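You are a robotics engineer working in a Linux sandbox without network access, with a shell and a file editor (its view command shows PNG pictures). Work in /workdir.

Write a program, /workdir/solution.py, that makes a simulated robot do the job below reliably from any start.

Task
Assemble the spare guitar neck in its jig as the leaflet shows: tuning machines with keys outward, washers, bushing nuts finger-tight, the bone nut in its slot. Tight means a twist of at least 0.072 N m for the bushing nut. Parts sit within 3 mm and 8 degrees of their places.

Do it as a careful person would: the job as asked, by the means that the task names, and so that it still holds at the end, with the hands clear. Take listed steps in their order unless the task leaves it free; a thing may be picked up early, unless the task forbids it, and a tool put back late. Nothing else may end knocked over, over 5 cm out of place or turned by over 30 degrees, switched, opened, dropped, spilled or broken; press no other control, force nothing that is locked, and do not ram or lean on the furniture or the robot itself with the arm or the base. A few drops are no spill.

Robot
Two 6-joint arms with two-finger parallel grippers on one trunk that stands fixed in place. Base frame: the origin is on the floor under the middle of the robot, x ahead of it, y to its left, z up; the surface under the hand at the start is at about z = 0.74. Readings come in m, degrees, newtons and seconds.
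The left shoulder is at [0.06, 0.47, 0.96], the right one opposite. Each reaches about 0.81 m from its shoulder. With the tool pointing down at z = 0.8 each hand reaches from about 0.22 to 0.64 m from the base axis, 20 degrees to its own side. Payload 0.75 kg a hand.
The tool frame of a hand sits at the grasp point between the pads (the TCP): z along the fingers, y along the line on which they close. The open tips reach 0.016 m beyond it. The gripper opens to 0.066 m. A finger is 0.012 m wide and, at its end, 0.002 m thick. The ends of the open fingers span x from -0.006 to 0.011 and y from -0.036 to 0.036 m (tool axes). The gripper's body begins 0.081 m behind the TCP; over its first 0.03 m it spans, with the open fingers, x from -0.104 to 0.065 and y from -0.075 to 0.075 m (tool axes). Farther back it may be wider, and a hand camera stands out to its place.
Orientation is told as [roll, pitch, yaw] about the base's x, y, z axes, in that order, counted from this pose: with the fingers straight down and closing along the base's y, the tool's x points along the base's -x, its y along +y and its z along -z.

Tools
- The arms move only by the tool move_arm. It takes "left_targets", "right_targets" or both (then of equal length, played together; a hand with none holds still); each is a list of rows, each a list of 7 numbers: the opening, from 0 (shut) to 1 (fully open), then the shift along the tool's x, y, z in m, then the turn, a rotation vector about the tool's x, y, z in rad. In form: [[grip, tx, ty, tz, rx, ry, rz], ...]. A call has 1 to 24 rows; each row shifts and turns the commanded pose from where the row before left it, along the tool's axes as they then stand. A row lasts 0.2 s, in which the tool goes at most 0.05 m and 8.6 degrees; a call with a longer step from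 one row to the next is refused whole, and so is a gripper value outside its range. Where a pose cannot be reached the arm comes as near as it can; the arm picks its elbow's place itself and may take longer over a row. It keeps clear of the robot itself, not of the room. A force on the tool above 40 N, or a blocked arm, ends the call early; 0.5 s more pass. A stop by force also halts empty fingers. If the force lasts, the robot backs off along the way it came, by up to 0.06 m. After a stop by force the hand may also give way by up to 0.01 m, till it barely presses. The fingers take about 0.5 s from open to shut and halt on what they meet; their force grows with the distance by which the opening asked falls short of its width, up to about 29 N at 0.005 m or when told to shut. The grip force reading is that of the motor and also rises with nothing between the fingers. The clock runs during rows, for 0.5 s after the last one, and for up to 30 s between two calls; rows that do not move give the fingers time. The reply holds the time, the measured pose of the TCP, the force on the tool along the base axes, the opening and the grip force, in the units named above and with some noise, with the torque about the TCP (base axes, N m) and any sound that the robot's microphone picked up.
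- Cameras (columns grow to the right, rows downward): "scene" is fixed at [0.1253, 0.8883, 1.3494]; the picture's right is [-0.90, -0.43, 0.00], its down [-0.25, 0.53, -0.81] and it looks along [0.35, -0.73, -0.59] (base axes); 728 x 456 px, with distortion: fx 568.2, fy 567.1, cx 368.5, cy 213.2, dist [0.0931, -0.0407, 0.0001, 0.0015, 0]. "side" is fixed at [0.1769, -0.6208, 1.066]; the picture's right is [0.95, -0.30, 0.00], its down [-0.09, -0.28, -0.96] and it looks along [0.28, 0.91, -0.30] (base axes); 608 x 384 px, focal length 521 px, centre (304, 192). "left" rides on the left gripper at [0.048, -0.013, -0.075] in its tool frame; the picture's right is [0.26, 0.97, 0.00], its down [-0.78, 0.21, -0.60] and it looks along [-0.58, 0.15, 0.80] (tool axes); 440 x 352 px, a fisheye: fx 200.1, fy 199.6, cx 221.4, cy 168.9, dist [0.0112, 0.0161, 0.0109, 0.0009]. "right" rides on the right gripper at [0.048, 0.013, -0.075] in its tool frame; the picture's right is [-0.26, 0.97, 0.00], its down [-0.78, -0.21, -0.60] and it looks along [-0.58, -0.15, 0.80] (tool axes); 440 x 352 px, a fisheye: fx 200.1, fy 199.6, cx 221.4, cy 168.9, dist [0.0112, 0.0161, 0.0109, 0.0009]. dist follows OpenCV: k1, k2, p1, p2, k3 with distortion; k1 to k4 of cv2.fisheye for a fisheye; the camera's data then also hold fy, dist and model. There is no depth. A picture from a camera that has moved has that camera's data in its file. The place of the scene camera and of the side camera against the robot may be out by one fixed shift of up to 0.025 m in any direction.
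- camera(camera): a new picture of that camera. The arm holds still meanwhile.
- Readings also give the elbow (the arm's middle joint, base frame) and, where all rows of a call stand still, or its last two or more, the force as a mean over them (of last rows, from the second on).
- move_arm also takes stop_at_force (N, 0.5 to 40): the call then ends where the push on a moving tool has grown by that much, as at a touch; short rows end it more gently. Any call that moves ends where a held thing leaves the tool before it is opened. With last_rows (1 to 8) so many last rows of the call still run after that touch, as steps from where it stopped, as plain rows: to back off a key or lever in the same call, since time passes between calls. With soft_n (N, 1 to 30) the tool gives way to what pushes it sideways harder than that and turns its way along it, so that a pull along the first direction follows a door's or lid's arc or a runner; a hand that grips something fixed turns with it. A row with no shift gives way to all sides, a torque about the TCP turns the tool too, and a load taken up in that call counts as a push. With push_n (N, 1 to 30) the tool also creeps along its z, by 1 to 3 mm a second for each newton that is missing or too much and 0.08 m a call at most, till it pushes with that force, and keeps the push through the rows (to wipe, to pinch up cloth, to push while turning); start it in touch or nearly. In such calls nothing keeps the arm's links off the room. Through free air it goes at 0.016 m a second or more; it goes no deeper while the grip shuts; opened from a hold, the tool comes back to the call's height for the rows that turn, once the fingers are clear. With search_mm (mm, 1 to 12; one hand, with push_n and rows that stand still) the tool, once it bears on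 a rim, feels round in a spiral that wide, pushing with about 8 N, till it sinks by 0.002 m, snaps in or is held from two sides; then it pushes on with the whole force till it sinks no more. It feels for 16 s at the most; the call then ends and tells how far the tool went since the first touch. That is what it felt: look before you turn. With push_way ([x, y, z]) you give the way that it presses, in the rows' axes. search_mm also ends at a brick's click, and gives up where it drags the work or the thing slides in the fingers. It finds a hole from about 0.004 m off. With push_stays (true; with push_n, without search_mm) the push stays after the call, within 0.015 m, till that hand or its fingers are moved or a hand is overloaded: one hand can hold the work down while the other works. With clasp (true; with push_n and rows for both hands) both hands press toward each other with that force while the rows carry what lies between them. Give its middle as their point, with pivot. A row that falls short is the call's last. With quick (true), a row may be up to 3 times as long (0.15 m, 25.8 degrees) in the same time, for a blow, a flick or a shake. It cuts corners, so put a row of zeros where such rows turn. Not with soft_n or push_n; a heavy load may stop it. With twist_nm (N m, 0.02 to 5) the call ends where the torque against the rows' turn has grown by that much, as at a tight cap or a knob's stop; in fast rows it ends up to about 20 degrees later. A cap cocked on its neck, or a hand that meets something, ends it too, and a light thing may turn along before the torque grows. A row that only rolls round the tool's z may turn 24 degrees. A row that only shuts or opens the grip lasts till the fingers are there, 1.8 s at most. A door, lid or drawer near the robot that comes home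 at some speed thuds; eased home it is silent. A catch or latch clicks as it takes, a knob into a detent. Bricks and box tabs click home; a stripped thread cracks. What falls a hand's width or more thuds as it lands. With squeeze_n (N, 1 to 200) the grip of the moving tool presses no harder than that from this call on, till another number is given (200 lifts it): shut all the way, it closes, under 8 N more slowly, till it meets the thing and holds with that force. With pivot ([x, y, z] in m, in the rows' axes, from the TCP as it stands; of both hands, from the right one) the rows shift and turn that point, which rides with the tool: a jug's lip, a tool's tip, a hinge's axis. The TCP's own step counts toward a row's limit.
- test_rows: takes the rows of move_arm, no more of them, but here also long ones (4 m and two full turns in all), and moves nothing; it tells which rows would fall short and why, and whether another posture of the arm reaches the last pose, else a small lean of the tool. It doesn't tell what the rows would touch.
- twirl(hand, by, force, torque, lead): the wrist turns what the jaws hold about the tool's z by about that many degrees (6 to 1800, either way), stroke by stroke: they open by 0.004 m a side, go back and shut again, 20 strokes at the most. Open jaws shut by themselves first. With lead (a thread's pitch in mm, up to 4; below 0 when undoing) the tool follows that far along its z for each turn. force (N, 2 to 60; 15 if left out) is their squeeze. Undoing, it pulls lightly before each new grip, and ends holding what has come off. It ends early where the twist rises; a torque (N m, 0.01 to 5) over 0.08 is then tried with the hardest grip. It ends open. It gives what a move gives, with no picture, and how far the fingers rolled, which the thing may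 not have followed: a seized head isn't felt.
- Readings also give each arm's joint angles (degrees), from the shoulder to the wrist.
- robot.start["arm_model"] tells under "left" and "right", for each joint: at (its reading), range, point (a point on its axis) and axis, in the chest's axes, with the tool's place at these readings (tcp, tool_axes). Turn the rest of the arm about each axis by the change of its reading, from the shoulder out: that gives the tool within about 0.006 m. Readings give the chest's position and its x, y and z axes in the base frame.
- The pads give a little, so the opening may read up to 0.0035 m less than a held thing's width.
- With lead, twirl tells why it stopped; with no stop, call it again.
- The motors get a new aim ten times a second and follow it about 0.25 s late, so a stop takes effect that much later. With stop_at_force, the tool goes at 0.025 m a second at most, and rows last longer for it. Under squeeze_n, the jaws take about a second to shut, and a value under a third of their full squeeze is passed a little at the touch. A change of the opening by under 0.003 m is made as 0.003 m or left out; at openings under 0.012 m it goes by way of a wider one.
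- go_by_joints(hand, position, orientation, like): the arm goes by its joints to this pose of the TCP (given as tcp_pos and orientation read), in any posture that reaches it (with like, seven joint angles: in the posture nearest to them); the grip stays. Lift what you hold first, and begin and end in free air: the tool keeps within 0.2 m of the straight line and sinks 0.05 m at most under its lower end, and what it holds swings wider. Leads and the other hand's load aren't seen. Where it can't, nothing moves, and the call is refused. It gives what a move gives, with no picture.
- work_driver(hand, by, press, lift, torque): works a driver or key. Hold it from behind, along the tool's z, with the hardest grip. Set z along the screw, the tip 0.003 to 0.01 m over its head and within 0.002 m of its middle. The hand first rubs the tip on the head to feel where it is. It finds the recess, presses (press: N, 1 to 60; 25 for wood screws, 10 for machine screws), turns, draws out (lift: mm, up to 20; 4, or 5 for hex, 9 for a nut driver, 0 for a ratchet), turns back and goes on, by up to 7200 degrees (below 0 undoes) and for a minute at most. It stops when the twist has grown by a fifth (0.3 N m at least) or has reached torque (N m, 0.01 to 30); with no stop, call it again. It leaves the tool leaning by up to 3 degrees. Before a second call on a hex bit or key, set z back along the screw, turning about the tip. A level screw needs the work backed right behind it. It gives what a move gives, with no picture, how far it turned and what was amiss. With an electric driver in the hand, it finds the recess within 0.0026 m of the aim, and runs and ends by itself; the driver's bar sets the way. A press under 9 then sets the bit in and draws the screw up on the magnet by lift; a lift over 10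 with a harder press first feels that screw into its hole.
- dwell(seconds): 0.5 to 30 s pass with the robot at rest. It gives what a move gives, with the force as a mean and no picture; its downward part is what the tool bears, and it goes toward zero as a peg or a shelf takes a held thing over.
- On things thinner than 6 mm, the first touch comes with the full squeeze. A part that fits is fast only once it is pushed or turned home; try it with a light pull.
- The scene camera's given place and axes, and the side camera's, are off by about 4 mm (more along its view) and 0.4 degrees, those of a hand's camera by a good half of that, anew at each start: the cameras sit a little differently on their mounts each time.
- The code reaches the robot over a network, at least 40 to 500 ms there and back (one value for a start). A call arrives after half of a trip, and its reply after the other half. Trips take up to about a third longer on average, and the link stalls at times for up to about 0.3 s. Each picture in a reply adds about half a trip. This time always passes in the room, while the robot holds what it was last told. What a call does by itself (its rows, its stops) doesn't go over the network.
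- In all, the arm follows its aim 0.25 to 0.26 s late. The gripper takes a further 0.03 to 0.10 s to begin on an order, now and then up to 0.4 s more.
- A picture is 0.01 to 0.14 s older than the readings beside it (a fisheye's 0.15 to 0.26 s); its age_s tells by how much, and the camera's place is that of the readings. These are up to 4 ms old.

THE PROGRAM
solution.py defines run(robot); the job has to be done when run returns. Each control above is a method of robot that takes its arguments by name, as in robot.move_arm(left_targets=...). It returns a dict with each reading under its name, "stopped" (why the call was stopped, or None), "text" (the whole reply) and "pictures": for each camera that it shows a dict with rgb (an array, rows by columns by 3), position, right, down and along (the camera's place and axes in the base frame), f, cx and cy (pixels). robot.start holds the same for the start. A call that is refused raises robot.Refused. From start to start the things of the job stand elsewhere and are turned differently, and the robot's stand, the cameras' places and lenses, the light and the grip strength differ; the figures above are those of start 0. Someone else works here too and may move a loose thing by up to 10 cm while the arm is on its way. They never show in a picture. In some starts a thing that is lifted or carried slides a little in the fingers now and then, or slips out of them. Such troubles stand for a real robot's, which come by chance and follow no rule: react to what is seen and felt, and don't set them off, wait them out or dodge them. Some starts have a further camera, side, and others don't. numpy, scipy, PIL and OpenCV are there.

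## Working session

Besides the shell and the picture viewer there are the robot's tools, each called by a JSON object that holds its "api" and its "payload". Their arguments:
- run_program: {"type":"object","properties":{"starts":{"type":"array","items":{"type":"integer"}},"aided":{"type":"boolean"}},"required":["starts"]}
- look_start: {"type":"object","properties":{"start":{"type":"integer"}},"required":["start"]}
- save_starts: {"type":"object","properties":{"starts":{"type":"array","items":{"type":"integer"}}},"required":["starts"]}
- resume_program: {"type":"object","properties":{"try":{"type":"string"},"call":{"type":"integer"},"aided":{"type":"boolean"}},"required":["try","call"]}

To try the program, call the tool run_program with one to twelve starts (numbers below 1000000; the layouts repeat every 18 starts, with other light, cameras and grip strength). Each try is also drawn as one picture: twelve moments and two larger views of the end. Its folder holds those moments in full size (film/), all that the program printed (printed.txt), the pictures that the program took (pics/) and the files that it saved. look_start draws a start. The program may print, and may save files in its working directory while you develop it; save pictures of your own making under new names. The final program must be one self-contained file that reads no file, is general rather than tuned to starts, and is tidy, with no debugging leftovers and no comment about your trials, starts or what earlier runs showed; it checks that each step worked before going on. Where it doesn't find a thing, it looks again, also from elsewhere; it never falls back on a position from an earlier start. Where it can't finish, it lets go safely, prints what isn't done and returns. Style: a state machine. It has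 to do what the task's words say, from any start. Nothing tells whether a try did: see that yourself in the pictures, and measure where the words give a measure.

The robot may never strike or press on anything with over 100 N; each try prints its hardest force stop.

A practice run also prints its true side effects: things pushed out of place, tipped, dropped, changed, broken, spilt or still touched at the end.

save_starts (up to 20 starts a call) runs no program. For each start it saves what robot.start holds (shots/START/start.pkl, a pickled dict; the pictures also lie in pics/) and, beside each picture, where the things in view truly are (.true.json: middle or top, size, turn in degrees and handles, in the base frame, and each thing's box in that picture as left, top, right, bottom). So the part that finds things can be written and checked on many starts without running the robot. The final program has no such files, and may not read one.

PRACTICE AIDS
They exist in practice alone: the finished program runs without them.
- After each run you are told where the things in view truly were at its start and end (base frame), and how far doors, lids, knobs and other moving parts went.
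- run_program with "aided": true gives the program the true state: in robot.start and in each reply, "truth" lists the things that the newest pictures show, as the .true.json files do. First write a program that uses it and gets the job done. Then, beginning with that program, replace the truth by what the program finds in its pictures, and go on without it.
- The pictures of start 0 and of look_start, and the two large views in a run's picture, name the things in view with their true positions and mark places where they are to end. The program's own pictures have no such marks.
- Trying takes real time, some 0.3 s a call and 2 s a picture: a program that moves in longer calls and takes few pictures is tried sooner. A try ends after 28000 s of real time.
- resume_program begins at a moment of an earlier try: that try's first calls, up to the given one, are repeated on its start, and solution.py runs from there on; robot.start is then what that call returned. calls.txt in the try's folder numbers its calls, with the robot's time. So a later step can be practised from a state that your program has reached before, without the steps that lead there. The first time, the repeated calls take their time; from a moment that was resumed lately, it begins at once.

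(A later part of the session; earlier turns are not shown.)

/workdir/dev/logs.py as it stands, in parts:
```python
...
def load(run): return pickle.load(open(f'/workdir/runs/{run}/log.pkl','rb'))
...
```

```bash
cd /workdir; cat src/c_hand.py
```

```text
# ---------------------------------------------------------------- the arms' and hands' build

SIDES = {'left': -1, 'right': 1}
UPPER_ARM, FOREARM, HAND_LENGTH = np.array([60.0, 0.0, 300.0]), 300.0, 199.5
JOINT_RANGE = np.radians([(-170, 170), (-100, 68), (20, 155), (-80, 80), (17, 118), (-164, 164)])
FULL_OPENING = 66.0
TIP_Z, TIP_X = 15.8, (-1.5, 8.3)
TIP = np.array([np.mean(TIP_X), 0.0, TIP_Z])
HAND_CORNERS = np.array([(-104, 0, -81), (65, 0, -81), (0, -75, -81), (0, 75, -81), (0, 0, 0)], float)
DOWN = pointing(0, 0)


def shoulder(side):
    return np.array([60.0, -470.0 * SIDES[side], 960.0])


def links(side, joints):
    """Poses of the six links in the base frame, each with its origin on its joint's axis."""
    angles = np.degrees(joints)
    frames = [shift(*shoulder(side)) @ turn(Z, angles[0])]
    for offset, axis, angle in zip((0 * Z, UPPER_ARM, FOREARM * Z, 0 * Z, 0 * Z), (Y, Y, Z, Y, Z), angles[1:]):
        frames.append(frames[-1] @ shift(*offset) @ turn(axis, angle))
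    return frames


def forward(side, joints):
    return links(side, joints)[-1] @ shift(z=HAND_LENGTH)


def backward(side, pose):
    """Joint angles for a tool pose in the base frame, with the arm stretched out where it is too far."""
    wrist = pose[:3, 3] - HAND_LENGTH * pose[:3, 2] - shoulder(side)
    upper, crook = norm(UPPER_ARM), np.arctan2(UPPER_ARM[0], UPPER_ARM[2])
    bend = np.arccos(np.clip((wrist @ wrist - upper ** 2 - FOREARM ** 2) / (2 * upper * FOREARM), -1, 1))
    swing = np.arctan2(wrist[1], wrist[0])
    lift = np.arctan2(norm(wrist[:2]), wrist[2]) - np.arctan2(FOREARM * np.sin(bend), upper + FOREARM * np.cos(bend))
    rest = (turn(Z, np.degrees(swing)) @ turn(Y, np.degrees(lift + bend)))[:3, :3].T @ pose[:3, :3]
    return np.array([swing, lift - crook, bend + crook, np.arctan2(rest[1, 2], rest[0, 2]),
                     np.arccos(np.clip(rest[2, 2], -1, 1)), np.arctan2(rest[2, 1], -rest[2, 0])])


def weight_torques(side, joints):
    """What the arm's own weight puts on each joint, in N m."""
    frames = links(side, joints)
    masses = [(1, 0.8, 0.65 * UPPER_ARM), (2, 0.75, 0.55 * FOREARM * Z), (5, 0.9, np.array([-10.0, 0, 80]))]
    torques = np.zeros(6)
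    for link, mass, centre in masses:
        place = carry(frames[link], centre)
        for joint in range(1, link + 1):
            lever, axis = place - frames[joint][:3, 3], frames[joint][:3, 2 if joint in (3, 5) else 1]
            torques[joint] += 9.81e-3 * mass * (lever[0] * axis[1] - lever[1] * axis[0])
    return torques


def finger_point(sign, opening, depth, front, outer):
    """A point on one of a finger's four long edges, depth behind its tip, in tool axes."""
    depth = np.asarray(depth, float)
    x = TIP_X[1] + 0.197 * depth if front else TIP_X[0] - 0.36 * depth
    y = opening / 2 + (2 + 0.44 * depth if outer else 0.1 * depth)
    return np.stack([x, sign * y, TIP_Z - depth], -1)


def finger_outline(opening):
    """Points along the fingers' outline as the hand's own camera sees it, and directions that keep the finger on the right."""
    points, ways = [], []
    share = np.linspace(0.12, 0.88, 12)[:, None]
    for sign in (-1, 1):
        for start, end in ((finger_point(sign, opening, 0, True, False), finger_point(sign, opening, 0, False, False)),
                           finger_point(sign, opening, (0, 45), False, False),
                           finger_point(sign, opening, (22, 0), True, True)):
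            points.append(start + (end - start) * share)
            ways.append(np.tile(sign * (start - end) / norm(end - start), (len(share), 1)))
    return np.concatenate(points), np.concatenate(ways)


def hide_fingers(picture, tool, opening):
    """Mark the part of a hand's picture that its own fingers cover."""
    covered = np.zeros(picture.clear.shape, np.uint8)
    for sign in (-1, 1):
        wedge = np.concatenate([finger_point(sign, opening, np.linspace(0, 100, 12), front, outer)
                                for front in (True, False) for outer in (True, False)])
        knuckle = [(x, sign * (opening / 2 + y), z) for x, z in ((20, -32), (24, -40), (24, -90)) for y in (4, 18, 30)]
        for points in (wedge[wedge[:, 2] > -35], wedge[wedge[:, 2] < -25], knuckle):
            pixels = np.rint(picture.project(carry(tool, points))).astype(np.int32)
            cv2.fillConvexPoly(covered, cv2.convexHull(pixels), 1)
    picture.clear &= cv2.dilate(covered, np.ones((5, 5))) == 0


def hand_points(side, opening):
    """Points on the outside of the hand, in tool axes, and the room that each needs."""
    depths = np.r_[0:16:2, 16:100:5]
    points = [finger_point(sign, opening, depths, front, outer) * share
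              + finger_point(sign, opening, depths, not front, outer) * (1 - share)
              for sign in (-1, 1) for outer in (True, False) for front, share in ((True, 1), (True, 0.5), (False, 1))]
    lens = 13 * SIDES[side]
    for x, y, z in (((20, 30), (-opening / 2 - 32, opening / 2 + 32), (-60, -30)), ((-25, 25), (-75, 75), (-125, -81)),
                    ((-104, -55), (-24, 24), (-125, -81)), ((33, 65), (lens - 17, lens + 17), (-105, -70))):
        ticks = [np.linspace(low, high, int((high - low) / 9) + 2) for low, high in (x, y, z)]
        box = np.stack(np.meshgrid(*ticks), -1).reshape(-1, 3)
        points.append(box[((box == box.min(0)) | (box == box.max(0))).any(1)])
    points = np.concatenate(points)
    return points, np.clip((TIP_Z - points[:, 2]) / 12, 0, 6)


# ---------------------------------------------------------------- where the hands truly are

class Calibration:
    """Kalman filter for the errors of both arms and for the poses of the things that are tracked.

    Each arm has offsets and sag at its joints, a shifted base, a shifted camera and a small local error, which
    fades as the arm goes away from where it last took a picture.
    """

    OFFSET, SAG, BASE, MOUNT, LOCAL = (slice(6 * index, 6 * index + 6) for index in range(5))
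    SPREAD = np.r_[np.radians([0.4, 0.7, 0.7, 1.2, 2.5, 3.5]), np.radians([1e-3, 0.05, 0.1, 0.5, 0.5, 0.5]),
                   6, 3, 3, np.radians([0.3, 0.3, 0.3]), 2.5, 2.5, 2.5, np.radians([0.25, 0.25, 0.25]),
                   0.35, 0.35, 0.35, np.radians([0.09, 0.09, 0.09])]

    def __init__(self, start, bodies):
        self.bodies, self.base = bodies, shift(z=-740)
        self.errors = {side: np.zeros(30) for side in SIDES}
        self.rows = {'left': slice(0, 30), 'right': slice(30, 60)}
        self.last_look = {side: np.zeros(6) for side in SIDES}
        self.mounts = {side: inverse(read_pose(start, side)) @ Picture(start['pictures'][side]).pose for side in SIDES}
        self.covariance = np.diag(np.r_[self.SPREAD, self.SPREAD, np.zeros(6 * len(bodies))] ** 2)

    def set_origin(self, origin):
        """Make a roughly known pose the origin of the world."""
        self.base = inverse(origin) @ self.base
        for axis, spread in ((0, 30), (1, 30), (2, 5), (5, np.radians(5))):
            common = np.zeros(len(self.covariance))
            for side in SIDES:
                step = spread * np.eye(6)[axis]
                common[self.rows[side]][self.BASE] = step + np.r_[np.cross(step[3:], self._root(side)[:3, 3]), 0, 0, 0]
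            self.covariance += np.outer(common, common)

    def loosen(self, body, spread):
        """Forget what was learnt of a body's pose; it is now known to this spread in mm and degrees."""
        rows = 60 + 6 * self.bodies.index(body) + np.arange(6)
        self.covariance[rows], self.covariance[:, rows] = 0, 0
        self.covariance[rows, rows] = np.r_[spread[:3], np.radians(spread[3:])] ** 2

    def shoulder(self, side):
        return self._root(side)[:3, 3] + self.errors[side][self.BASE][:3]

    def _root(self, side):
        return self.base @ shift(*shoulder(side))

    def _stand(self, side, errors):
        return nudge(self._root(side), errors[self.BASE]) @ shift(*-shoulder(side))

    def to_base(self, side):
        return inverse(self._stand(side, self.errors[side]))

    def _fading(self, side, joints):
        return np.exp(-norm(joints - self.last_look[side]) / 0.6)

    def tool(self, side, joints, errors=None, torques=None):
        """True pose of the tool when the joints read thus."""
        errors = self.errors[side] if errors is None else errors
        torques = weight_torques(side, joints) if torques is None else torques
        true_joints = joints + errors[self.OFFSET] + errors[self.SAG] * torques
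        return nudge(self._stand(side, errors) @ forward(side, true_joints),
                     errors[self.LOCAL] * self._fading(side, joints))

    def joints(self, side, pose, exact=True):
        """What the joints read when the tool truly has this pose."""
        errors, to_base = self.errors[side], self.to_base(side)
        joints = backward(side, to_base @ pose) - errors[self.OFFSET]
        if exact:
            sag = errors[self.SAG] * weight_torques(side, joints)
            local = errors[self.LOCAL] * self._fading(side, joints - sag)
            joints = backward(side, to_base @ nudge(pose, -local)) - errors[self.OFFSET] - sag
        return joints

    def mount(self, side, errors=None):
        return nudge(self.mounts[side], (self.errors[side] if errors is None else errors)[self.MOUNT])

    def camera(self, side, joints, errors=None, torques=None):
        return self.tool(side, joints, errors, torques) @ self.mount(side, errors)

    def _camera_jacobian(self, side, joints):
        torques = weight_torques(side, joints)
        now = self.camera(side, joints, None, torques)
        jacobian = np.zeros((6, len(self.covariance)))
        for index, step in enumerate(np.diag(1e-3 * self.SPREAD)):
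            moved = self.camera(side, joints, self.errors[side] + step, torques)
            jacobian[:, self.rows[side].start + index] = step_between(now, moved) / step[index]
        return jacobian

    def _correct(self, change):
        for side in SIDES:
            self.errors[side] = self.errors[side] + change[self.rows[side]]

    def _sharpen(self, jacobian, information):
        across = self.covariance @ jacobian.T
        gain = np.linalg.solve(np.eye(len(jacobian)) + information @ jacobian @ across, information)
        self.covariance = self.covariance - across @ gain @ across.T
        self.covariance = (self.covariance + self.covariance.T) / 2

    def _arrive(self, side, joints, strain):
        """Let the local error fade on the way to a new picture; strain widens it for a loaded arm."""
        rows = np.arange(len(self.covariance))[self.rows[side]][self.LOCAL]
        fading = 0.0 if strain > 1 else 0.97 * self._fading(side, joints)
        self.errors[side][self.LOCAL] *= fading
        self.covariance[rows] *= fading
        self.covariance[:, rows] *= fading
        self.covariance[rows, rows] += (1 - fading ** 2) * (strain * self.SPREAD[self.LOCAL]) ** 2
        self.last_look[side] = joints

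    def absorb_points(self, side, joints, picture, points, pixels, spread):
        """Learn from points of the world that are seen at these pixels."""
        self._arrive(side, joints, 1)
        camera = self._camera_jacobian(side, joints)
        picture.pose = self.camera(side, joints)
        slopes = np.concatenate([picture.gradient(points, axis) for axis in np.eye(2)])
        levers = np.tile(points - picture.eye, (2, 1))
        jacobian = -np.c_[slopes, np.cross(levers, slopes)] @ camera
        self._sharpen(jacobian, np.eye(len(jacobian)) / spread ** 2)
        self._correct(self.covariance @ jacobian.T @ (pixels - picture.project(points)).T.ravel() / spread ** 2)
        picture.pose = self.camera(side, joints)

    def absorb_edges(self, side, joints, picture, bodies, strain=1.0):
        """Learn from the edges of these bodies in a hand's picture. Returns how many fit and were due, by body."""
        self._arrive(side, joints, strain)
        identity = np.eye(len(self.covariance))
        jacobian = np.concatenate([self._camera_jacobian(side, joints)]
                                  + [identity[60 + 6 * self.bodies.index(body):][:6] for body in bodies])
        covariance = jacobian @ self.covariance @ jacobian.T + 1e-12 * np.eye(len(jacobian))
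        picture.pose, starts = self.camera(side, joints), [body.pose for body in bodies]
        steps, information, fits = align(picture, bodies, covariance)
        fitting, due = np.sum(fits, 0)
        if fitting < max(25, 0.35 * due):
            for body, start in zip(bodies, starts):
                body.pose = start
            picture.pose = self.camera(side, joints)
            return {}
        gain = self.covariance @ jacobian.T @ np.linalg.inv(covariance)
        self._correct(gain @ steps)
        for _ in range(2):
            self._correct(gain[:, :6] @ step_between(self.camera(side, joints), picture.pose))
        self._sharpen(jacobian, information / 4)
        return dict(zip(bodies, fits))

    def absorb_fingers(self, side, views):
        """Learn how the camera sits against the fingers from pictures of them: (picture, opening) pairs."""
        mount, prior = self.mount(side), np.diag(self.SPREAD[self.MOUNT] ** -2.0)
        steps = np.zeros(6)
        for reach in (12, 8, 5, 3, 2, 2):
            pose, rows, found = nudge(mount, steps), [], []
            for picture, opening in views:
                points, ways = finger_outline(opening)
                pixels = picture.project(points, pose)
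                along = picture.project(points + 0.1 * ways, pose) - pixels
                normals = along[:, ::-1] * [-1, 1] / norm(along)[:, None]
                across = np.arange(-reach - 1, reach + 1.01, 0.25)
                light = picture.read(pixels[:, None] + across[:, None] * normals[:, None]).mean(2)
                slope = (light[:, :-6] - light[:, 6:]) * (light[:, 6:] < 110)
                best = slope[:, 1:-1].argmax(1) + 1
                sharp = slope.max(1) > 30
                gradient = picture.gradient(points, normals, pose)
                rows.append(-np.c_[gradient, np.cross(points - pose[:3, 3], gradient)][sharp])
                found.append((across[3] + 0.25 * summit(slope, best))[sharp])
            rows, found, change = np.concatenate(rows), np.concatenate(found), np.zeros(6)
            for scale in np.geomspace(reach, reach / 5, 6):
                weights = 1 / (1 + ((found - rows @ change) / scale) ** 2) ** 2 / scale ** 2
                information = rows.T @ (rows * weights[:, None])
                change = np.linalg.solve(information + prior, rows.T @ (weights * found) - prior @ steps)
            steps = steps + change
        if (np.abs(found - rows @ change) < 0.5).sum() < 25 * len(views):
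            return False
        jacobian = np.eye(len(self.covariance))[self.rows[side]][self.MOUNT]
        across = self.covariance @ jacobian.T
        self._correct(across @ np.linalg.solve(jacobian @ across, steps))
        self._sharpen(jacobian, information / (2 * len(views)))
        return True


def read_pose(reply, side):
    pose = shift(*1000 * np.array(reply[side + '_tcp_pos']))
    pose[:3, :3] = Rotation.from_euler('xyz', reply[side + '_orientation'], degrees=True).as_matrix() @ DOWN[:3, :3]
    return pose
```

```bash
cd /workdir; cat src/d_arm.py src/e_parts.py
```

```text
# ---------------------------------------------------------------- moving an arm

SAFE_HEIGHT = 80.0
SHORTEST_REACH, LONGEST_REACH = 140.0, 597.0
ROW_SHIFT, ROW_TURN = 42.0, np.radians(7.8)


class Friction:
    """How far each joint comes to rest from its command, by its load and the way it last went; learnt as it goes."""

    def __init__(self):
        self.terms = np.radians([(0, 0, -0.28, 0), (0, 0.14, -0.28, -0.058), (0, 0.14, -0.3, -0.058),
                                 (0, 0.7, -0.2, 0), (0, 0.7, -0.22, 0), (0, 0.7, -0.35, 0)])
        spreads = np.radians([(0.1, 0, 0.1, 0)] + [(0.2, 0.02, 0.15, 0.015)] * 2 + [(0.1, 0.3, 0.1, 0.1)] * 3)
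        self.covariance = np.array([np.diag(spread ** 2) for spread in spreads])

    @staticmethod
    def _features(torques, ways):
        return np.c_[np.ones(6), torques, ways, ways * np.abs(torques)]

    def lag(self, torques, ways):
        return (self.terms * self._features(torques, ways)).sum(1)

    def learn(self, torques, ways, lag, moved):
        surprise = np.clip(lag - self.lag(torques, ways), -0.006, 0.006)
        for joint, features in enumerate(self._features(torques, ways)):
            if moved[joint]:
                covariance = self.covariance[joint] + np.diag(np.radians([0.02, 0, 0.01, 0]) ** 2)
                gain = covariance @ features / (features @ covariance @ features + np.radians(0.08) ** 2)
                self.terms[joint] += gain * surprise[joint]
                self.covariance[joint] = covariance - np.outer(gain, features @ covariance)


class Arm:
    """One arm, moved by the true pose of its tool in the world."""

    SLACK = np.radians([0.02, 0.02, 0.04, 0.12, 0.1, 0.2])
    RAMP = np.radians([0.3, 0.3, 0.5, 0.6, 0.6, 1.0])

    def __init__(self, robot, side, calibration):
        self.robot, self.side, self.calibration = robot, side, calibration
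        self.friction, self.ways = Friction(), np.zeros(6)
        self.command, self.grip = read_pose(robot.start, side), 1.0
        self.load_depth, self.calls = 0.0, 0
        self._note(robot.start)

    def _note(self, reply):
        self.reply = reply
        self.aimed = self.joints = backward(self.side, read_pose(reply, self.side))
        self.opening = 1000 * reply[self.side + '_gripper_width']
        self.grip_force = reply[self.side + '_gripper_force']

    @property
    def pose(self):
        return self.calibration.tool(self.side, self.joints)

    def reaches(self, pose):
        if self.stretch(pose) > LONGEST_REACH:
            return False
        corners = carry(self.calibration.to_base(self.side) @ pose, HAND_CORNERS) - shoulder(self.side)
        in_stand = (corners @ (1, 0, 0.6) < 43) & (corners[:, 2] < -92)
        if in_stand.any() or norm(corners[:, :2]).min() < SHORTEST_REACH:
            return False
        joints = self.calibration.joints(self.side, pose, exact=False)
        return bool((joints > JOINT_RANGE[:, 0]).all() and (joints < JOINT_RANGE[:, 1]).all())

    def stretch(self, pose):
        """Distance from the shoulder to the wrist."""
        return norm(pose[:3, 3] - HAND_LENGTH * pose[:3, 2] - self.calibration.shoulder(self.side))

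    def bearing(self, point):
        """Direction from the shoulder to a point, seen from above."""
        way = np.asarray(point)[:2] - self.calibration.shoulder(self.side)[:2]
        return np.degrees(np.arctan2(way[1], way[0]))

    def within_reach(self, pose):
        """The pose, drawn toward the shoulder as far as the arm's length asks."""
        excess = max(self.stretch(pose) - LONGEST_REACH, 0.0)
        way = pose[:3, 3] - HAND_LENGTH * pose[:3, 2] - self.calibration.shoulder(self.side)
        return shift(*-1.05 * excess * way[:2] / norm(way[:2])) @ pose

    def rows_to(self, commands, opening=None):
        """Rows that take the command through these joint angles, split where a step is too long."""
        self.grip = self.grip if opening is None else opening / FULL_OPENING
        rows = []
        for joints in commands:
            start, goal = backward(self.side, self.command), forward(self.side, joints)
            step = step_between(self.command, goal)
            count = int(max(norm(step[:3]) / ROW_SHIFT, norm(step[3:]) / ROW_TURN)) + 1
            for index in range(1, count + 1):
                pose = goal if index == count else forward(self.side, start + (joints - start) * index / count)
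                step = step_between(np.eye(4), inverse(self.command) @ pose)
                rows.append([self.grip, *map(float, step[:3] / 1000), *map(float, step[3:])])
                self.command = pose
        return rows

    def still(self, count):
        return [[self.grip, 0.0, 0.0, 0.0, 0.0, 0.0, 0.0]] * count

    def send(self, rows, **options):
        for first in range(0, len(rows), 24):
            self.calls += 1
            self._note(self.robot.move_arm(**{self.side + '_targets': rows[first:first + 24]}, **options))
            if self.reply['stopped']:
                self.anchor(read_pose(self.reply, self.side))
                raise Trouble(f'the {self.side} arm was stopped: {self.reply["stopped"]}')

    def anchor(self, command):
        """Give the robot the command in absolute terms, so that both sides agree on it."""
        angles = Rotation.from_matrix(command[:3, :3] @ DOWN[:3, :3].T).as_euler('xyz', degrees=True)
        self._note(self.robot.go_by_joints(hand=self.side, position=[float(value) for value in command[:3, 3] / 1000],
                                           orientation=[float(angle) for angle in angles],
                                           like=self.reply[self.side + '_joint angles']))
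        self.command, self.calls = command, 0

    def commands_for(self, path):
        """Commands under which the joints, with their sag and friction, read as on this path."""
        held, commands = self.aimed, []
        rest = held - backward(self.side, self.command) - self.friction.lag(weight_torques(self.side, held), self.ways)
        for joints in path:
            change = joints - held
            moving = (np.abs(change) > self.SLACK) | (change * self.ways > 0) & (rest == 0)
            self.ways = np.where(moving, np.sign(change), self.ways)
            held, rest = np.where(moving, joints, held), np.where(moving, 0.0, rest)
            commands.append(held - self.friction.lag(weight_torques(self.side, held), self.ways) - rest)
        return commands

    def follow(self, path, opening=None, free=True, pause=1):
        """Take the joints along a path. A move through free air teaches the friction."""
        before = self.joints
        self.send(self.rows_to(self.commands_for(path), opening) + self.still(pause))
        if free:
            self._learn(before)
        else:
            self.aimed = path[-1]

    def _learn(self, before):
        self.friction.learn(weight_torques(self.side, self.joints), self.ways,
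                            self.joints - backward(self.side, self.command),
                            (self.joints - before) * self.ways > 3 * self.SLACK)

    def line(self, start, end, pace=30.0):
        """Joint angles along a straight line between two poses, pace mm apart at the most."""
        step = step_between(start, end)
        count = int(max(norm(step[:3]) / pace, norm(step[3:]) / np.radians(pace / 4.5))) + 1
        return [self.calibration.joints(self.side, self.within_reach(nudge(start, step * index / count)))
                for index in range(1, count + 1)]

    def eased(self, path):
        """The path with a slow end, which makes the joints come to rest alike each time."""
        change = path[-1] - (path[-2] if len(path) > 1 else self.aimed)
        ramp = np.clip(change, -self.RAMP, self.RAMP)
        return path[:-1] + [path[-1] - ramp * share for share in (1, 2 / 3, 1 / 3, 0)]

    def slide(self, pose, opening=None, pace=30.0):
        self.follow(self.eased(self.line(self.calibration.tool(self.side, self.aimed), pose, pace)), opening)

    def work(self, poses, opening=None, pace=4.0, pause=1):
        """Aim the tool along poses while it touches something; the soft joints press by what it falls short."""
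        starts = [self.calibration.tool(self.side, self.aimed)] + poses[:-1]
        path = [joints for start, end in zip(starts, poses) for joints in self.line(start, end, pace)]
        self.follow(path, opening, False, pause)

    def standoff(self, pose, height):
        """A pose above this one from which every joint has to move, as then they come to rest most alike."""
        goal, tip = self.calibration.joints(self.side, pose, exact=False), carry(pose, TIP)
        best = (-np.inf, None)
        for way in itertools.product((-1, 0, 1), repeat=3):
            above = shift(*tip + height * Z) @ turn(np.array(way), 1.5) @ shift(*-tip) @ pose
            travel = np.abs(self.calibration.joints(self.side, above, exact=False) - goal) / self.RAMP
            score = min(travel.min(), 1.5) - 0.05 * norm(way) - max(self.stretch(above) - LONGEST_REACH, 0)
            best = max(best, (score, above), key=lambda entry: entry[0])
        return best[1]

    def glide(self, pose):
        """A short move through free air, which the robot makes in one smooth sweep."""
        before, commands = self.joints, self.commands_for([self.calibration.joints(self.side, pose)])
        try:
            self.anchor(forward(self.side, commands[0]))
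        except self.robot.Refused:
            self.send(self.rows_to(commands) + self.still(1))
        self._learn(before)

    def land(self, pose, tolerance=0.7, height=10.0, tries=3):
        """Come down on a pose from above, anew till the readings put the fingertips within tolerance."""
        for _ in range(tries):
            self.glide(self.standoff(pose, height))
            self.glide(pose)
            miss = carry(self.pose, TIP) - carry(pose, TIP)
            if norm(miss * [1, 1, 0.5]) < tolerance:
                break
        return miss

    def aloft(self, pose):
        """The pose, raised till the hand and its load pass over everything on the table."""
        lowest = carry(pose, hand_points(self.side, self.opening)[0])[:, 2].min()
        lowest = min(lowest, carry(pose, TIP)[2] - self.load_depth)
        return self.within_reach(shift(z=max(SAFE_HEIGHT - lowest, 0.0)) @ pose)

    def travel(self, pose, opening=None, pace=36.0):
        """Go up, across at a safe height and down to a pose."""
        if self.calls > 12 and norm(self.aloft(self.pose)[:3, 3] - self.pose[:3, 3]) < 1:
            self.anchor(self.command)
        start, end = self.aloft(self.pose), self.aloft(pose)
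        path = self.line(self.pose, start, pace) if start[2, 3] > self.pose[2, 3] + 1 else []
        first, last = (self.calibration.joints(self.side, each) for each in (start, end))
        count = int(max(norm(end[:3, 3] - start[:3, 3]) / pace, np.abs(last - first).max() / np.radians(pace / 5))) + 1
        for index in range(1, count + 1):
            between = self.calibration.tool(self.side, first + (last - first) * index / count)
            path.append(self.calibration.joints(self.side, self.aloft(between)))
        if end[2, 3] > pose[2, 3] + 1:
            path += self.line(end, pose, pace * 0.6)
        self.follow(self.eased(path), opening)

    def set_opening(self, opening, **options):
        self.grip = opening / FULL_OPENING
        self.send(self.still(3), **options)

    def picture(self):
        picture = Picture(self.robot.camera(camera=self.side)['pictures'][self.side])
        picture.pose = self.calibration.camera(self.side, self.joints)
        hide_fingers(picture, self.pose, self.opening)
        return picture


# ---------------------------------------------------------------- the small parts and how they are seen

class Outline:
    """Edges by which a bright metal part is recognised; either side of an edge may be the darker one."""

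    def __init__(self):
        self.points, self.ways, self.outward, self.radii, self.weights = [], [], [], [], []

    def _add(self, points, ways, outward, radius, weight):
        self.points += list(points)
        self.ways += list(ways)
        self.outward += list(outward)
        self.radii += [radius] * len(points)
        self.weights += [weight] * len(points)
        return self

    def rim(self, corners, height, weight=1.0, lower=False, each=1):
        """A level polygon; a lower rim shows only where it faces the camera."""
        corners = np.c_[corners, np.full(len(corners), height)]
        sides = np.repeat(np.roll(corners, -1, 0) - corners, each, 0)
        shares = np.tile((np.arange(each) + 1) / (each + 1), len(corners))[:, None]
        ways = sides / norm(sides)[:, None]
        return self._add(np.repeat(corners, each, 0) + shares * sides, ways, np.cross(ways, Z) * lower, 0.0, weight)

    def rod(self, start, end, radius, weight=1.0, count=6):
        points = np.linspace(start, end, count)
        ways = np.tile((points[1] - points[0]) / norm(points[1] - points[0]), (count, 1))
        return self._add(points, ways, 0 * ways, radius, weight)._add(points, ways, 0 * ways, -radius, weight)

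    def seen_from(self, eye):
        """Points, directions and weights of the edges that face an eye, given in the part's own frame."""
        points, ways = np.array(self.points), np.array(self.ways)
        sideways = np.cross(ways, eye - points)
        points = points + np.array(self.radii)[:, None] * sideways / (norm(sideways)[:, None] + 1e-9)
        facing = (np.array(self.outward) * (eye - points)).sum(1) >= 0
        return points[facing], ways[facing], np.array(self.weights)[facing]


def edge_evidence(picture, outline, poses, middle):
    """Sum of the picture's edges along the outline, for each of some poses near a middle one, and the weight seen."""
    points, ways, weights = outline.seen_from(carry(inverse(middle), picture.eye))
    pixels = picture.project(carry(middle, points))
    along = picture.project(carry(middle, points + 0.1 * ways)) - pixels
    along, shown = along / (norm(along)[:, None] + 1e-9), picture.shows(pixels)
    if not shown.any():
        return np.zeros(len(poses)), 0.0
    cosine, sine = along[shown].T
    tensor = picture.edges(picture.project(points[shown] @ poses[:, :3, :3].transpose(0, 2, 1) + poses[:, None, :3, 3]))
    across = np.maximum((tensor * np.c_[sine * sine, -2 * sine * cosine, cosine * cosine]).sum(-1), 0)
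    lengthwise = np.maximum(tensor[..., 0] + tensor[..., 2] - across, 0)
    return (np.log1p(np.sqrt(across) / 0.02) - np.log1p(np.sqrt(lengthwise) / 0.02)) @ weights[shown], weights[shown].sum()


def fit_outline(pictures, outline, pose, spread, rounds=7, count=400):
    """The pose, within about this spread along and about its own axes, at which the outline suits the pictures best."""
    random = np.random.default_rng(0)
    mean, root = np.zeros(6), np.diag(np.asarray(spread, float))
    for index in range(rounds):
        steps = mean + random.standard_normal((count * (3 if index == 0 else 1), 6)) @ root.T
        steps[0] = mean
        moves = np.tile(np.eye(4), (len(steps), 1, 1))
        moves[:, :3, :3], moves[:, :3, 3] = Rotation.from_rotvec(steps[:, 3:], degrees=True).as_matrix(), steps[:, :3]
        poses = pose @ moves
        sums, weights = zip(*(edge_evidence(picture, outline, poses, poses[0]) for picture in pictures))
        scores = np.sum(sums, 0) / max(np.sum(weights), 0.6 * np.sum(outline.weights))
        order = np.argsort(0.01 * ((steps / (np.asarray(spread) + 1e-9)) ** 2).sum(1) - scores)
        elite = steps[order[:12]]
        mean = elite[0] if index < 2 else elite.mean(0)
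        root = np.linalg.cholesky(np.cov(elite.T) + 0.12 * root @ root.T + 1e-12 * np.eye(6))
    return poses[order[0]], float(scores[order[0]])


def stadium(half_width, half_length, count=7):
    """Corners of a rectangle whose ends along y are rounded off."""
    angles = np.linspace(0, np.pi, count)
    cap = np.c_[half_width * np.cos(angles), half_length - half_width + half_width * np.sin(angles)]
    return np.r_[cap, -cap]


def grip_at(point, yaw, lean):
    """The tool with the middle of its fingertips at a point."""
    return shift(*point) @ pointing(yaw, lean) @ shift(*-TIP)


def tip_rise(lean):
    """How far the middle of a leaning fingertip lies above its lower corner."""
    return (TIP_X[1] - TIP_X[0]) / 2 * abs(np.sin(np.radians(lean)))


class Part(Body):
    """A loose part. Its origin lies in the middle of its underside."""

    def __init__(self, pose):
        super().__init__([], self.SOLIDS)
        self.pose, self.fitted = pose, False


class Machine(Part):
    """A tuning machine; its key points along x."""

    NAME, WIDTH, OPENING = 'tuning machine', 19.0, 30.0
    SOLIDS = [Prism(rectangle(-10, 10, -10, 10), 0, 11), Prism(circle(4, 8), 11, 41.5),
              Prism(rectangle(10, 24, -2.5, 2.5), 4, 10), Prism(stadium(7.8, 11.3, 4) + (31, 0), 4, 10)]
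    OUTLINE = (Outline().rim(rectangle(-9.25, 9.25, -9.25, 9.25), 10.8, each=6)
               .rim(stadium(7.2, 11, 9) + (31.1, 0), 9.1).rim(stadium(7.2, 11, 9) + (31.1, 0), 5, lower=True)
               .rod((12, 0, 7.4), (21, 0, 7.4), 1.85, 0.6, 4).rod((0, 0, 19), (0, 0, 37), 2.5, 0.6))

    def grasps(self):
        return [grip_at((0, 0, 5.4 + tip_rise(lean)), yaw, lean) for yaw in (0, 180) for lean in range(-32, 33, 4)]
```

```bash
cd /workdir; cat src/f_shop.py src/g_skills.py; cat exp/hooks.py exp/e1.py exp/common.py exp/m3.py
```

```text
# ---------------------------------------------------------------- the bench: what stands where, and what can be done

class Bench:
    """Both arms and everything on the table."""

    def __init__(self, robot):
        self.jig, self.board, self.neck, self.rest = self.bodies = [make_jig(), make_board(), make_neck(), make_rest()]
        self.calibration = Calibration(robot.start, self.bodies)
        self.arms = [Arm(robot, side, self.calibration) for side in SIDES]
        self.left, self.right = self.arms
        self.parts = []

    def look(self, arm, strain=1.0):
        """A picture from an arm's camera, which also tells where that arm truly is."""
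        picture = arm.picture()
        picture.fits = self.calibration.absorb_edges(arm.side, arm.joints, picture, self.bodies, strain)
        return picture

    def take(self, arm):
        """Send the other arm out of this one's way."""
        for other in self.arms:
            home = self.calibration.base @ shift(300, -380 * SIDES[other.side], 930) @ pointing(20 * SIDES[other.side], 0)
            if other is not arm and norm(other.pose[:3, 3] - home[:3, 3]) > 40:
                other.travel(home)
        return arm

    def room(self, arm, pose, opening, spared, heights=(0, 12, 30)):
        """Clearance of a hand that comes down to a pose, from everything but the spared things."""
        points, needed = hand_points(arm.side, opening)
        points = np.concatenate([carry(pose, points) + height * Z for height in heights])
        needed, low = np.tile(needed, len(heights)), points[:, 2] < 75
        if not low.any():
            return 10.0
        obstacles = [thing for thing in self.bodies + self.parts if thing not in spared]
        return min(clearance(points[low], needed[low], obstacles), (points[:, 2] - needed).min() + 3)

    def merit(self, arm, part, grasp, poses):
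        """How well an arm can hold a part by a grasp in all these poses; below zero where it can't."""
        if not all(arm.reaches(pose @ grasp) for pose in poses):
            return -10.0
        room = min(self.room(arm, pose @ grasp, part.OPENING, [part]) for pose in poses)
        slack = LONGEST_REACH - max(arm.stretch(pose @ grasp) for pose in poses)
        return room if room < 0 else min(room, 3.0) + min(slack, 10) / 10 + 1.5 * abs((poses[0] @ grasp)[2, 2]) ** 4

    def ways_to_hold(self, part, poses_for):
        """Arms and grasps that can do the poses which poses_for gives for an arm, with their merit."""
        ways = [(self.merit(arm, part, grasp, poses_for(arm)), arm, grasp)
                for arm in self.arms for grasp in part.grasps()]
        return sorted((way for way in ways if way[0] > 0), key=lambda way: -way[0])

    def best_way(self, part, ways, pose):
        """Of these ways, the best that also works where the part has this pose."""
        best = (0.0, None, None)
        for merit, arm, grasp in ways:
            if merit > best[0]:
                best = max(best, (min(merit, self.merit(arm, part, grasp, [pose])), arm, grasp), key=lambda way: way[0])
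        return best

    def stopover(self, part, ways):
        """Where to put a part down, and how, so that one of these ways can take it on: merit, arm, grasp, pose."""
        first_ways = self.ways_to_hold(part, lambda arm: [part.pose])
        corners = np.concatenate([np.r_[prism.lower, prism.upper] for prism in part.solids])
        others = [thing for thing in self.bodies + self.parts if thing is not part]
        best = (0.0, None, None, None)
        for x, y in [(-68, y) for y in (50, 25, 75, 0, 100, -25)] + [part.pose[:2, 3]]:
            for yaw in range(0, 360, 15):
                pose = upright(x, y, 0, yaw)
                room = clearance(carry(pose, corners), 2.0, others)
                if room > best[0]:
                    onward = self.best_way(part, ways, pose)[0]
                    if onward > best[0]:
                        merit, arm, grasp = self.best_way(part, first_ways, pose)
                        best = max(best, (min(merit, onward, room), arm, grasp, pose), key=lambda way: way[0])
            if best[0] > 3:
                break
        return best


# ---------------------------------------------------------------- handling parts

def sight(bench, pictures, part, spread):
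    """Correct a part's pose from pictures of it."""
    pose, score = fit_outline(pictures, part.OUTLINE, part.pose, spread)
    print('   sight', step_between(part.pose, pose)[:3], round(wrap(heading(pose) - heading(part.pose)), 1), round(score, 2))
    if score < 0.3:
        raise Trouble(f'a {part.NAME} is not where it was')
    return pose


def pick(bench, arm, part, grasp):
    """Take a part and lift it; returns its pose in the hand."""
    bench.take(arm).travel(shift(z=45) @ part.pose @ grasp, part.OPENING)
    part.pose = sight(bench, [bench.look(arm)], part, (1.5, 1.5, 0.5, 0, 0, 2))
    arm.slide(shift(z=14) @ part.pose @ grasp)
    part.pose = sight(bench, [bench.look(arm)], part, (0.7, 0.7, 0.7, 0, 0, 1))
    miss = arm.land(part.pose @ grasp, 1.2)
    arm.set_opening(0)
    held = inverse(arm.pose) @ part.pose
    print('   picked', miss, arm.opening)
    arm.load_depth = 10.0
    arm.slide(shift(z=15) @ arm.pose)
    return in_hand(bench, arm, part, held)


def in_hand(bench, arm, part, held):
    picture = bench.look(arm)
    part.pose = arm.pose @ held
    part.pose = sight(bench, [picture], part, (1, 0.5, 1, 0, 1.5, 0))
    return inverse(arm.pose) @ part.pose


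def release(arm, part):
    """Let go without a jerk and draw the hand up."""
    arm.set_opening(part.OPENING)
    arm.load_depth = 0.0
    arm.slide(shift(z=40) @ arm.pose)


def put_down(bench, arm, part, held, pose):
    arm.travel(shift(z=14) @ pose @ inverse(held))
    held = in_hand(bench, arm, part, held)
    target = pose @ inverse(held)
    arm.land(shift(z=1.5) @ target, 1.5)
    arm.work([shift(z=-2) @ target])
    part.pose = arm.pose @ held
    part.pose = upright(*part.pose[:2, 3], pose[2, 3], heading(part.pose))
    release(arm, part)


def pocket_pose(post):
    return upright(*post, POCKET_FLOOR, 0 if post[0] > 0 else 180)


def cornered(arm, seat, tilt, inset, height):
    """A machine tipped onto the corner away from its key and toward the arm, so far in from the pocket's corner."""
    side = np.sign((arm.calibration.shoulder(arm.side) - seat[:3, 3]) @ seat[:3, 1])
    corner = np.array([-9.6, 9.6 * side, 0])
    return (seat @ shift(*corner) @ shift(inset, -side * inset, height) @ turn(Y, -tilt) @ turn(X, -side * tilt)
            @ shift(*-corner))


def seat_machine(bench, arm, machine, held, seat):
    """Dip one corner into the pocket, slide it against both walls and stand the machine up there."""
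    arm.travel(shift(z=16) @ seat @ inverse(held))
    for _ in range(5):
        held = in_hand(bench, arm, machine, held)

        def tool(*stage):
            return cornered(arm, seat, *stage) @ inverse(held)

        arm.glide(arm.standoff(tool(7, 2.5, 0), 10))
        arm.glide(tool(7, 2.5, 0))
        arm.work([tool(7, -3.5, -1), tool(4, -3.5, -2), tool(0, -3.5, -5), tool(0, 0, -6)], pace=3)
        off = inverse(seat) @ arm.pose @ held
        print('   seat', off[:3, 3], round(tilt_of(off), 1), round(heading(off), 1))
        if norm(off[:2, 3]) < 1.6 and off[2, 3] < 1.5:
            arm.work([tool(0, 0, -1.5)])
            machine.pose, machine.fitted = seat, True
            return release(arm, machine)
        arm.work([shift(z=8) @ arm.pose])
        arm.slide(shift(z=16) @ seat @ inverse(held))
    raise Trouble('a tuning machine does not go into its pocket')


def fit_machine(bench, post):
    seat = pocket_pose(post)
    machines = [part for part in bench.parts if isinstance(part, Machine) and not part.fitted]
    while True:
        ways = bench.ways_to_hold(machines[0], lambda arm: [seat, cornered(arm, seat, 7, 2.5, 2)])
        plans = [(*bench.best_way(machine, ways, machine.pose), machine) for machine in machines]
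        merit, arm, grasp, machine = max(plans, key=lambda plan: plan[0])
        if merit > 1.5:
            print('direct', post, arm.side, round(merit, 1), machine.pose[:2, 3], round(tilt_of(grasp)))
            return seat_machine(bench, arm, machine, pick(bench, arm, machine, grasp), seat)
        for machine in sorted(machines, key=lambda machine: machine.pose[1, 3]):
            merit, arm, grasp, pose = bench.stopover(machine, ways)
            if merit > 1.5:
                print('via', post, arm.side, round(merit, 1), machine.pose[:2, 3], round(tilt_of(grasp)), pose[:2, 3], heading(pose))
                put_down(bench, arm, machine, pick(bench, arm, machine, grasp), pose)
                break
        else:
            raise Trouble('no tuning machine can be reached')
# ---- development hooks (not part of the final program)
import pickle, traceback
LOG=[]; TAG=['']
np.set_printoptions(precision=2,suppress=True,linewidth=200)
def _slim(r): return {k:v for k,v in r.items() if k not in('text','pictures','arm_model')}
class Spy:
    def __init__(s,robot): s._r=robot; s.start=robot.start; s.Refused=robot.Refused; s.n=0; s.origin=None; s.clock=0; s.truth=robot.start.get('truth'); LOG.append(dict(kind='start',reply={k:v for k,v in robot.start.items() if k!='text'}))
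    def __getattr__(s,name):
        f=getattr(s._r,name)
        def call(**kw):
            r=f(**kw); s.n+=1; s.clock=r.get('clock',s.clock); s.truth=r.get('truth') or s.truth
            e=dict(kind=name,n=s.n,args=kw,reply=_slim(r),tag=TAG[0],clock=s.clock)
            if name=='camera': e['data']=r['pictures'][kw['camera']]
            elif r.get('stopped') or set(kw)&{'push_n','search_mm','twist_nm'} or name not in('move_arm','go_by_joints') or 'sound' in r.get('text',''): e['text']=r.get('text')
            LOG.append(e); return r
        return call
_pic=Arm.picture
def _picture(self):
    p=_pic(self); LOG[-1].update(side=self.side,joints=self.joints,opening=self.opening,live=p); return p
Arm.picture=_picture
_send=Arm.send
def _send2(self,rows,**kw):
    try: _send(self,rows,**kw)
    finally: LOG[-1].update(side=self.side,command=self.command,joints=self.joints,ways=self.ways.copy(),pose=self.pose)
Arm.send=_send2
_anchor=Arm.anchor
def _anchor2(self,c):
    _anchor(self,c); LOG[-1].update(side=self.side,command=self.command,joints=self.joints,ways=self.ways.copy(),pose=self.pose)
Arm.anchor=_anchor2
def save_log():
    for e in LOG:
        if 'live' in e:
            p=e.pop('live'); e['pose']=p.pose; e['clear']=np.packbits(p.clear)
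    pickle.dump(LOG,open('log.pkl','wb'))
def note(**kw): LOG.append(dict(kind='note',tag=TAG[0],**kw))
_real_run=globals().get('run')
def run(robot):
    try: (globals().get('experiment') or _real_run)(Spy(robot))
    except BaseException as e: print('CRASH',repr(e),[(f.name,f.lineno) for f in traceback.extract_tb(e.__traceback__)])
    finally: save_log()

import sys as _sys, types as _types, io as _io
def _register():
    m=_types.ModuleType('sol'); m.__dict__.update(globals()); _sys.modules['sol']=m
    for v in list(globals().values()):
        if isinstance(v,type) and v.__module__ in(__name__,'builtins') and v.__name__ in globals() and v not in(int,float,str):
            try: v.__module__='sol'
            except TypeError: pass
def checkpoint(robot,state,name=''):
    _register()
    class P(pickle.Pickler):
        def persistent_id(s,o): return 'robot' if o is robot else None
    with open('state_%d.pkl'%robot.n,'wb') as f: P(f).dump((state,robot.n,robot.origin))
    print('== checkpoint',name,'call',robot.n,'t=%.0f'%robot.clock)
def restore(robot,path):
    _register()
    class U(pickle.Unpickler):
        def persistent_load(s,p): return robot
    state,robot.n,robot.origin=U(open(path,'rb')).load(); return state
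def true_things(robot,name):
    if robot.origin is None:
        t=[t for t in robot.start['truth'] if t['name']=='guitar neck'][0]
        robot.origin=np.round((np.array(t['centre'])*1000-[633,215,0])/50)*50+[517.1,-25.25,0]; robot.origin[2]=740
    return [dict(t,pose=upright(*(np.array(t['centre'])*1000-robot.origin),t['yaw'])) for t in robot.truth if t['name']==name]
def boot(robot):
    jig,board,neck,rest=make_jig(),make_board(),make_neck(),make_rest(); neck.pose=shift(115.9,0,22); board.pose=shift(-134.1,35); rest.pose=shift(115.9,0,0)
    bodies=[jig,board,neck,rest]; cal=Calibration(robot.start,bodies)
    arms={s:Arm(robot,s,cal) for s in SIDES}
    p=Picture(robot.start['pictures']['scene']); p.pose=cal.base@p.pose
    sc,T=search_body(p,jig,np.arange(-180,180,4),(100,900,-500,700)); sc,T=search_body(p,jig,heading(T)+np.arange(-3,3.1,.5),(100,900,-500,700))
    print('jig',round(sc,2),T[:2,3],heading(T)); cal.set_origin(T)
    cal.loosen(board,[3,3,.01,.01,.01,.3]); cal.loosen(neck,[3,3,.01,.01,.01,.3])
    for s,a in arms.items(): a.anchor(a.command)
    return cal,arms,bodies
def look(a,bodies,strain=1):
    p=a.picture(); before=p.pose; f=a.calibration.absorb_edges(a.side,a.joints,p,bodies,strain)
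    d=step_between(before,p.pose); p.report='%s %s %s'%(d[:3],np.degrees(d[3:]),[tuple(map(int,v)) for v in f.values()]); return p
def park(a):
    a.travel(a.calibration.base@shift(300,-380*SIDES[a.side],960)@pointing(20*SIDES[a.side],0))
def first_look(a,bodies,y):
    cal=a.calibration; jig=bodies[0]
    a.travel(a.within_reach(shift(-10,y,200)@pointing(0,0)),opening=20); TAG[0]='first'
    p2=a.picture(); o2=a.opening; a.set_opening(66); p=a.picture(); a.views=[(p,a.opening),(p2,o2)]
    steep=p.rays(np.stack(np.indices(p.clear.shape)[::-1],-1))[...,2]<-.6; clear=p.clear; p.clear=clear&steep
    sc,T=search_body(p,jig,np.arange(-10,10.1,1),(-150,150,-200,700)); p.clear=clear
    pts=np.array([[x,yy,15.] for x in(-40,40) for yy in(-60,y+150)]); cal.absorb_points(a.side,a.joints,p,pts,p.project(carry(T,pts)),4.)
    f=cal.absorb_edges(a.side,a.joints,p,bodies); print('first',a.side,round(sc,2),T[:2,3],round(heading(T),1),[tuple(map(int,v)) for v in f.values()])
def view(a,x,y,yaw,lean,h=200):
    T=pointing(yaw,lean); m=a.calibration.mount(a.side); c=(T@m)[:3,3]
    return a.within_reach(shift(*(np.array([x,y,h])-c))@T)
def survey(cal,arms,bodies,verbose=True):
    L,R=arms['left'],arms['right']; pics=[]
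    park(L); first_look(R,bodies,0); TAG[0]='survey'
    for x,y,yaw,lean in [(-160,-10,0,-10),(-160,-200,25,-5),(-20,-200,30,10),(-10,-90,60,10),(-110,-60,90,0)]:
        R.travel(view(R,x,y,yaw,lean)); p=look(R,bodies); pics.append(p)
        if verbose: print('R',p.report)
    park(R); first_look(L,bodies,60); TAG[0]='survey'
    for x,y,yaw,lean in [(-150,130,-20,-5),(-160,310,0,-12),(-160,500,10,-12),(-10,480,0,0),(-10,320,-20,5),(-20,170,-35,15),(-110,190,-90,0)]:
        L.travel(view(L,x,y,yaw,lean)); p=look(L,bodies); pics.append(p)
        if verbose: print('L',p.report)
    return pics
def true_machines(robot):
    out=[]
    for t in true_things(robot,'tuning machine'):
        T=t['pose']@turn(Z,90)@shift(-14.2,0,0); T[2,3]=t['foot_top_z'][0]*1000-740; out.append((T,t['tilt']))
    return out
def at_tip(point,orient): return shift(*point)@orient@shift(*-TIP)
def force(a): return np.array(a.reply[a.side+'_ft_force'])
def short_survey(cal,arms,bodies):
    L,R=arms['left'],arms['right']
    park(L); first_look(R,bodies,0); TAG[0]='survey'
    for x,y,yaw,lean in [(-160,-10,0,-10),(-20,-160,30,10),(-10,-90,60,10),(-110,-60,90,0)]:
        R.travel(view(R,x,y,yaw,lean)); p=look(R,bodies); R.views.append((p,R.opening))
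    print('fingers',cal.absorb_fingers('right',R.views),cal.errors['right'][18:21]); del R.views
    park(R); first_look(L,bodies,40); TAG[0]='survey'
    for x,y,yaw,lean in [(-150,130,-20,-5),(-160,310,0,-12),(-10,480,0,0),(-20,170,-35,15),(-110,190,-90,0)]:
        L.travel(view(L,x,y,yaw,lean)); p=look(L,bodies); L.views.append((p,L.opening))
    print('fingers',cal.absorb_fingers('left',L.views),cal.errors['left'][18:21]); del L.views
def to_bench(robot,cal,arms,bodies):
    b=Bench.__new__(Bench); b.jig,b.board,b.neck,b.rest=b.bodies=bodies; b.calibration=cal; b.arms=[arms['left'],arms['right']]; b.left,b.right=b.arms; b.parts=[]
    return b
def experiment(robot):
    cal,arms,bodies=boot(robot); M=true_machines(robot)
    short_survey(cal,arms,bodies); b=to_bench(robot,cal,arms,bodies)
    b.parts=[Machine(T) for T,_ in M]
    checkpoint(robot,b,'surveyed')
    for post in POSTS:
        TAG[0]='machine%d_%d'%post
        fit_machine(b,post); checkpoint(robot,b,str(post))
    b.left.picture(); robot.camera(camera='scene')
```

View /workdir/start0/pics/000_scene.png

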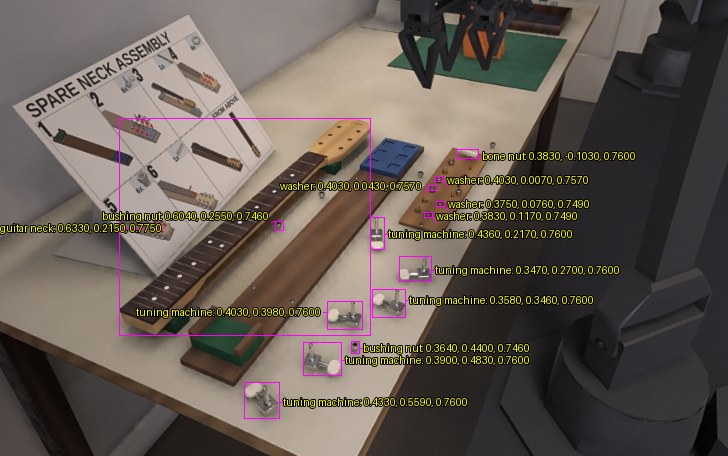

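```bash
cd /workdir; cat dev/logs.py dev/mont.py; ls runs/018_start0 runs/018_start0/pics | head -40; python3 -c "
import json
for t in json.load(open('shots/0/pics/000_scene.true.json')) if False else []: print(t)
"; ls shots/0 shots/0/pics
```

```text
import pickle,sys,numpy as np,cv2
sys.path.insert(0,'/workdir/dev')
from sol import *
from mont import mont
np.set_printoptions(precision=2,suppress=True,linewidth=200)
def load(run): return pickle.load(open(f'/workdir/runs/{run}/log.pkl','rb'))
def pics(log,tag=None):
    out=[]
    for e in log:
        if e['kind']=='camera' and 'pose' in e and (tag is None or e['tag'].startswith(tag)):
            p=Picture(e['data']); p.pose=e['pose']; p.clear=np.unpackbits(e['clear'])[:p.clear.size].reshape(p.clear.shape)>0
            p.e=e; p.tag=e['tag']; p.side=e['side']; out.append(p)
    return out
def bgr(p): return np.ascontiguousarray(p.image[...,::-1].astype(np.uint8))
def crop(p,point,half=40,scale=6,marks=(),color=(0,0,255)):
    c=p.project(np.array(point,float)); M=np.array([[scale,0,scale*(half-c[0])],[0,scale,scale*(half-c[1])]])
    im=cv2.warpAffine(bgr(p),M,(int(2*half*scale),)*2,flags=cv2.INTER_CUBIC)
    for poly in marks:
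        q=(p.project(np.array(poly,float))-c+half)*scale
        cv2.polylines(im,[np.rint(q*16).astype(np.int32)],False,color,1,cv2.LINE_AA,4)
    return im
def ortho(p,x0,x1,y0,y1,z,res=0.5):
    g=np.stack(np.meshgrid(np.arange(x0,x1,res),np.arange(y0,y1,res),[z],indexing='ij'),-1)[:,:,0]
    return np.clip(p.read(p.project(g))[...,::-1],0,255).astype(np.uint8).copy()
def true_world(log):
    """function that takes a truth entry to its pose in the world"""
    t=[t for t in log[0]['reply']['truth'] if t['name']=='guitar neck'][0]
    o=np.array(t['centre'])*1000-[115.9,240.25,35]; o[2]=740
    return lambda t: upright(*(np.array(t['centre'])*1000-o),t['yaw'])
def patch(p,T,x0,x1,y0,y1,z,res=0.2):
    g=np.stack(np.meshgrid(np.arange(x0,x1,res),np.arange(y0,y1,res),[z],indexing='ij'),-1)[:,:,0]
    return np.clip(p.read(p.project(carry(T,g)))[...,::-1],0,255).astype(np.uint8).copy()
import sol as _sol
def state(path):
    class U(pickle.Unpickler):
        def persistent_load(s,p): return None
    return U(open('/workdir/runs/'+path,'rb')).load()[0]
def overlay(p,outline,pose,half=50,scale=4,centre=(0,0,0)):
    pts,ways,w=outline.seen_from(carry(inverse(pose),p.eye))
    return crop(p,carry(pose,centre),half,scale,[carry(pose,[a-.5*b,a+.5*b]) for a,b in zip(pts,ways)])
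import sys,cv2,numpy as np
def mont(ims,cols,scale=2,out='/workdir/tmp/v.png',labels=None):
    ims=[cv2.imread(i) if isinstance(i,str) else i for i in ims]
    ims=[cv2.resize(i,None,fx=scale,fy=scale,interpolation=cv2.INTER_CUBIC) if scale!=1 else i.copy() for i in ims]
    ims=[cv2.cvtColor(i,cv2.COLOR_GRAY2BGR) if i.ndim==2 else i for i in ims]
    h=max(i.shape[0] for i in ims); w=max(i.shape[1] for i in ims)
    rows=(len(ims)+cols-1)//cols
    M=np.zeros((rows*h,cols*w,3),np.uint8)
    for k,i in enumerate(ims):
        if labels: cv2.putText(i,str(labels[k]),(3,14),0,0.5,(0,255,255),1)
        M[k//cols*h:k//cols*h+i.shape[0],k%cols*w:k%cols*w+i.shape[1]]=i
    cv2.imwrite(out,M)
if __name__=='__main__':
    fs=sys.argv[3:]
    mont(fs,int(sys.argv[1]),float(sys.argv[2]),labels=[f.split('/')[-1] for f in fs])
runs/018_start0:
calls.txt
film
film.png
log.pkl
pics
printed.txt
solution.py
state_129.pkl
state_149.pkl
state_170.pkl
state_211.pkl
state_30.pkl
state_48.pkl
state_92.pkl

runs/018_start0/pics:
000_left.json
000_left.png
000_right.json
000_right.png
000_scene.json
000_scene.png
000_side.json
000_side.png
007_right.json
007_right.png
009_right.json
009_right.png
012_right.json
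012_right.png
014_right.json
014_right.png
017_right.json
017_right.png
019_right.json
019_right.png
023_left.json
023_left.png
026_left.json
shots/0:
pics
start.pkl

shots/0/pics:
000_left.json
000_left.png
000_left.true.json
000_right.json
000_right.png
000_right.true.json
000_scene.json
000_scene.png
000_scene.true.json
000_side.json
000_side.png
000_side.true.json
```

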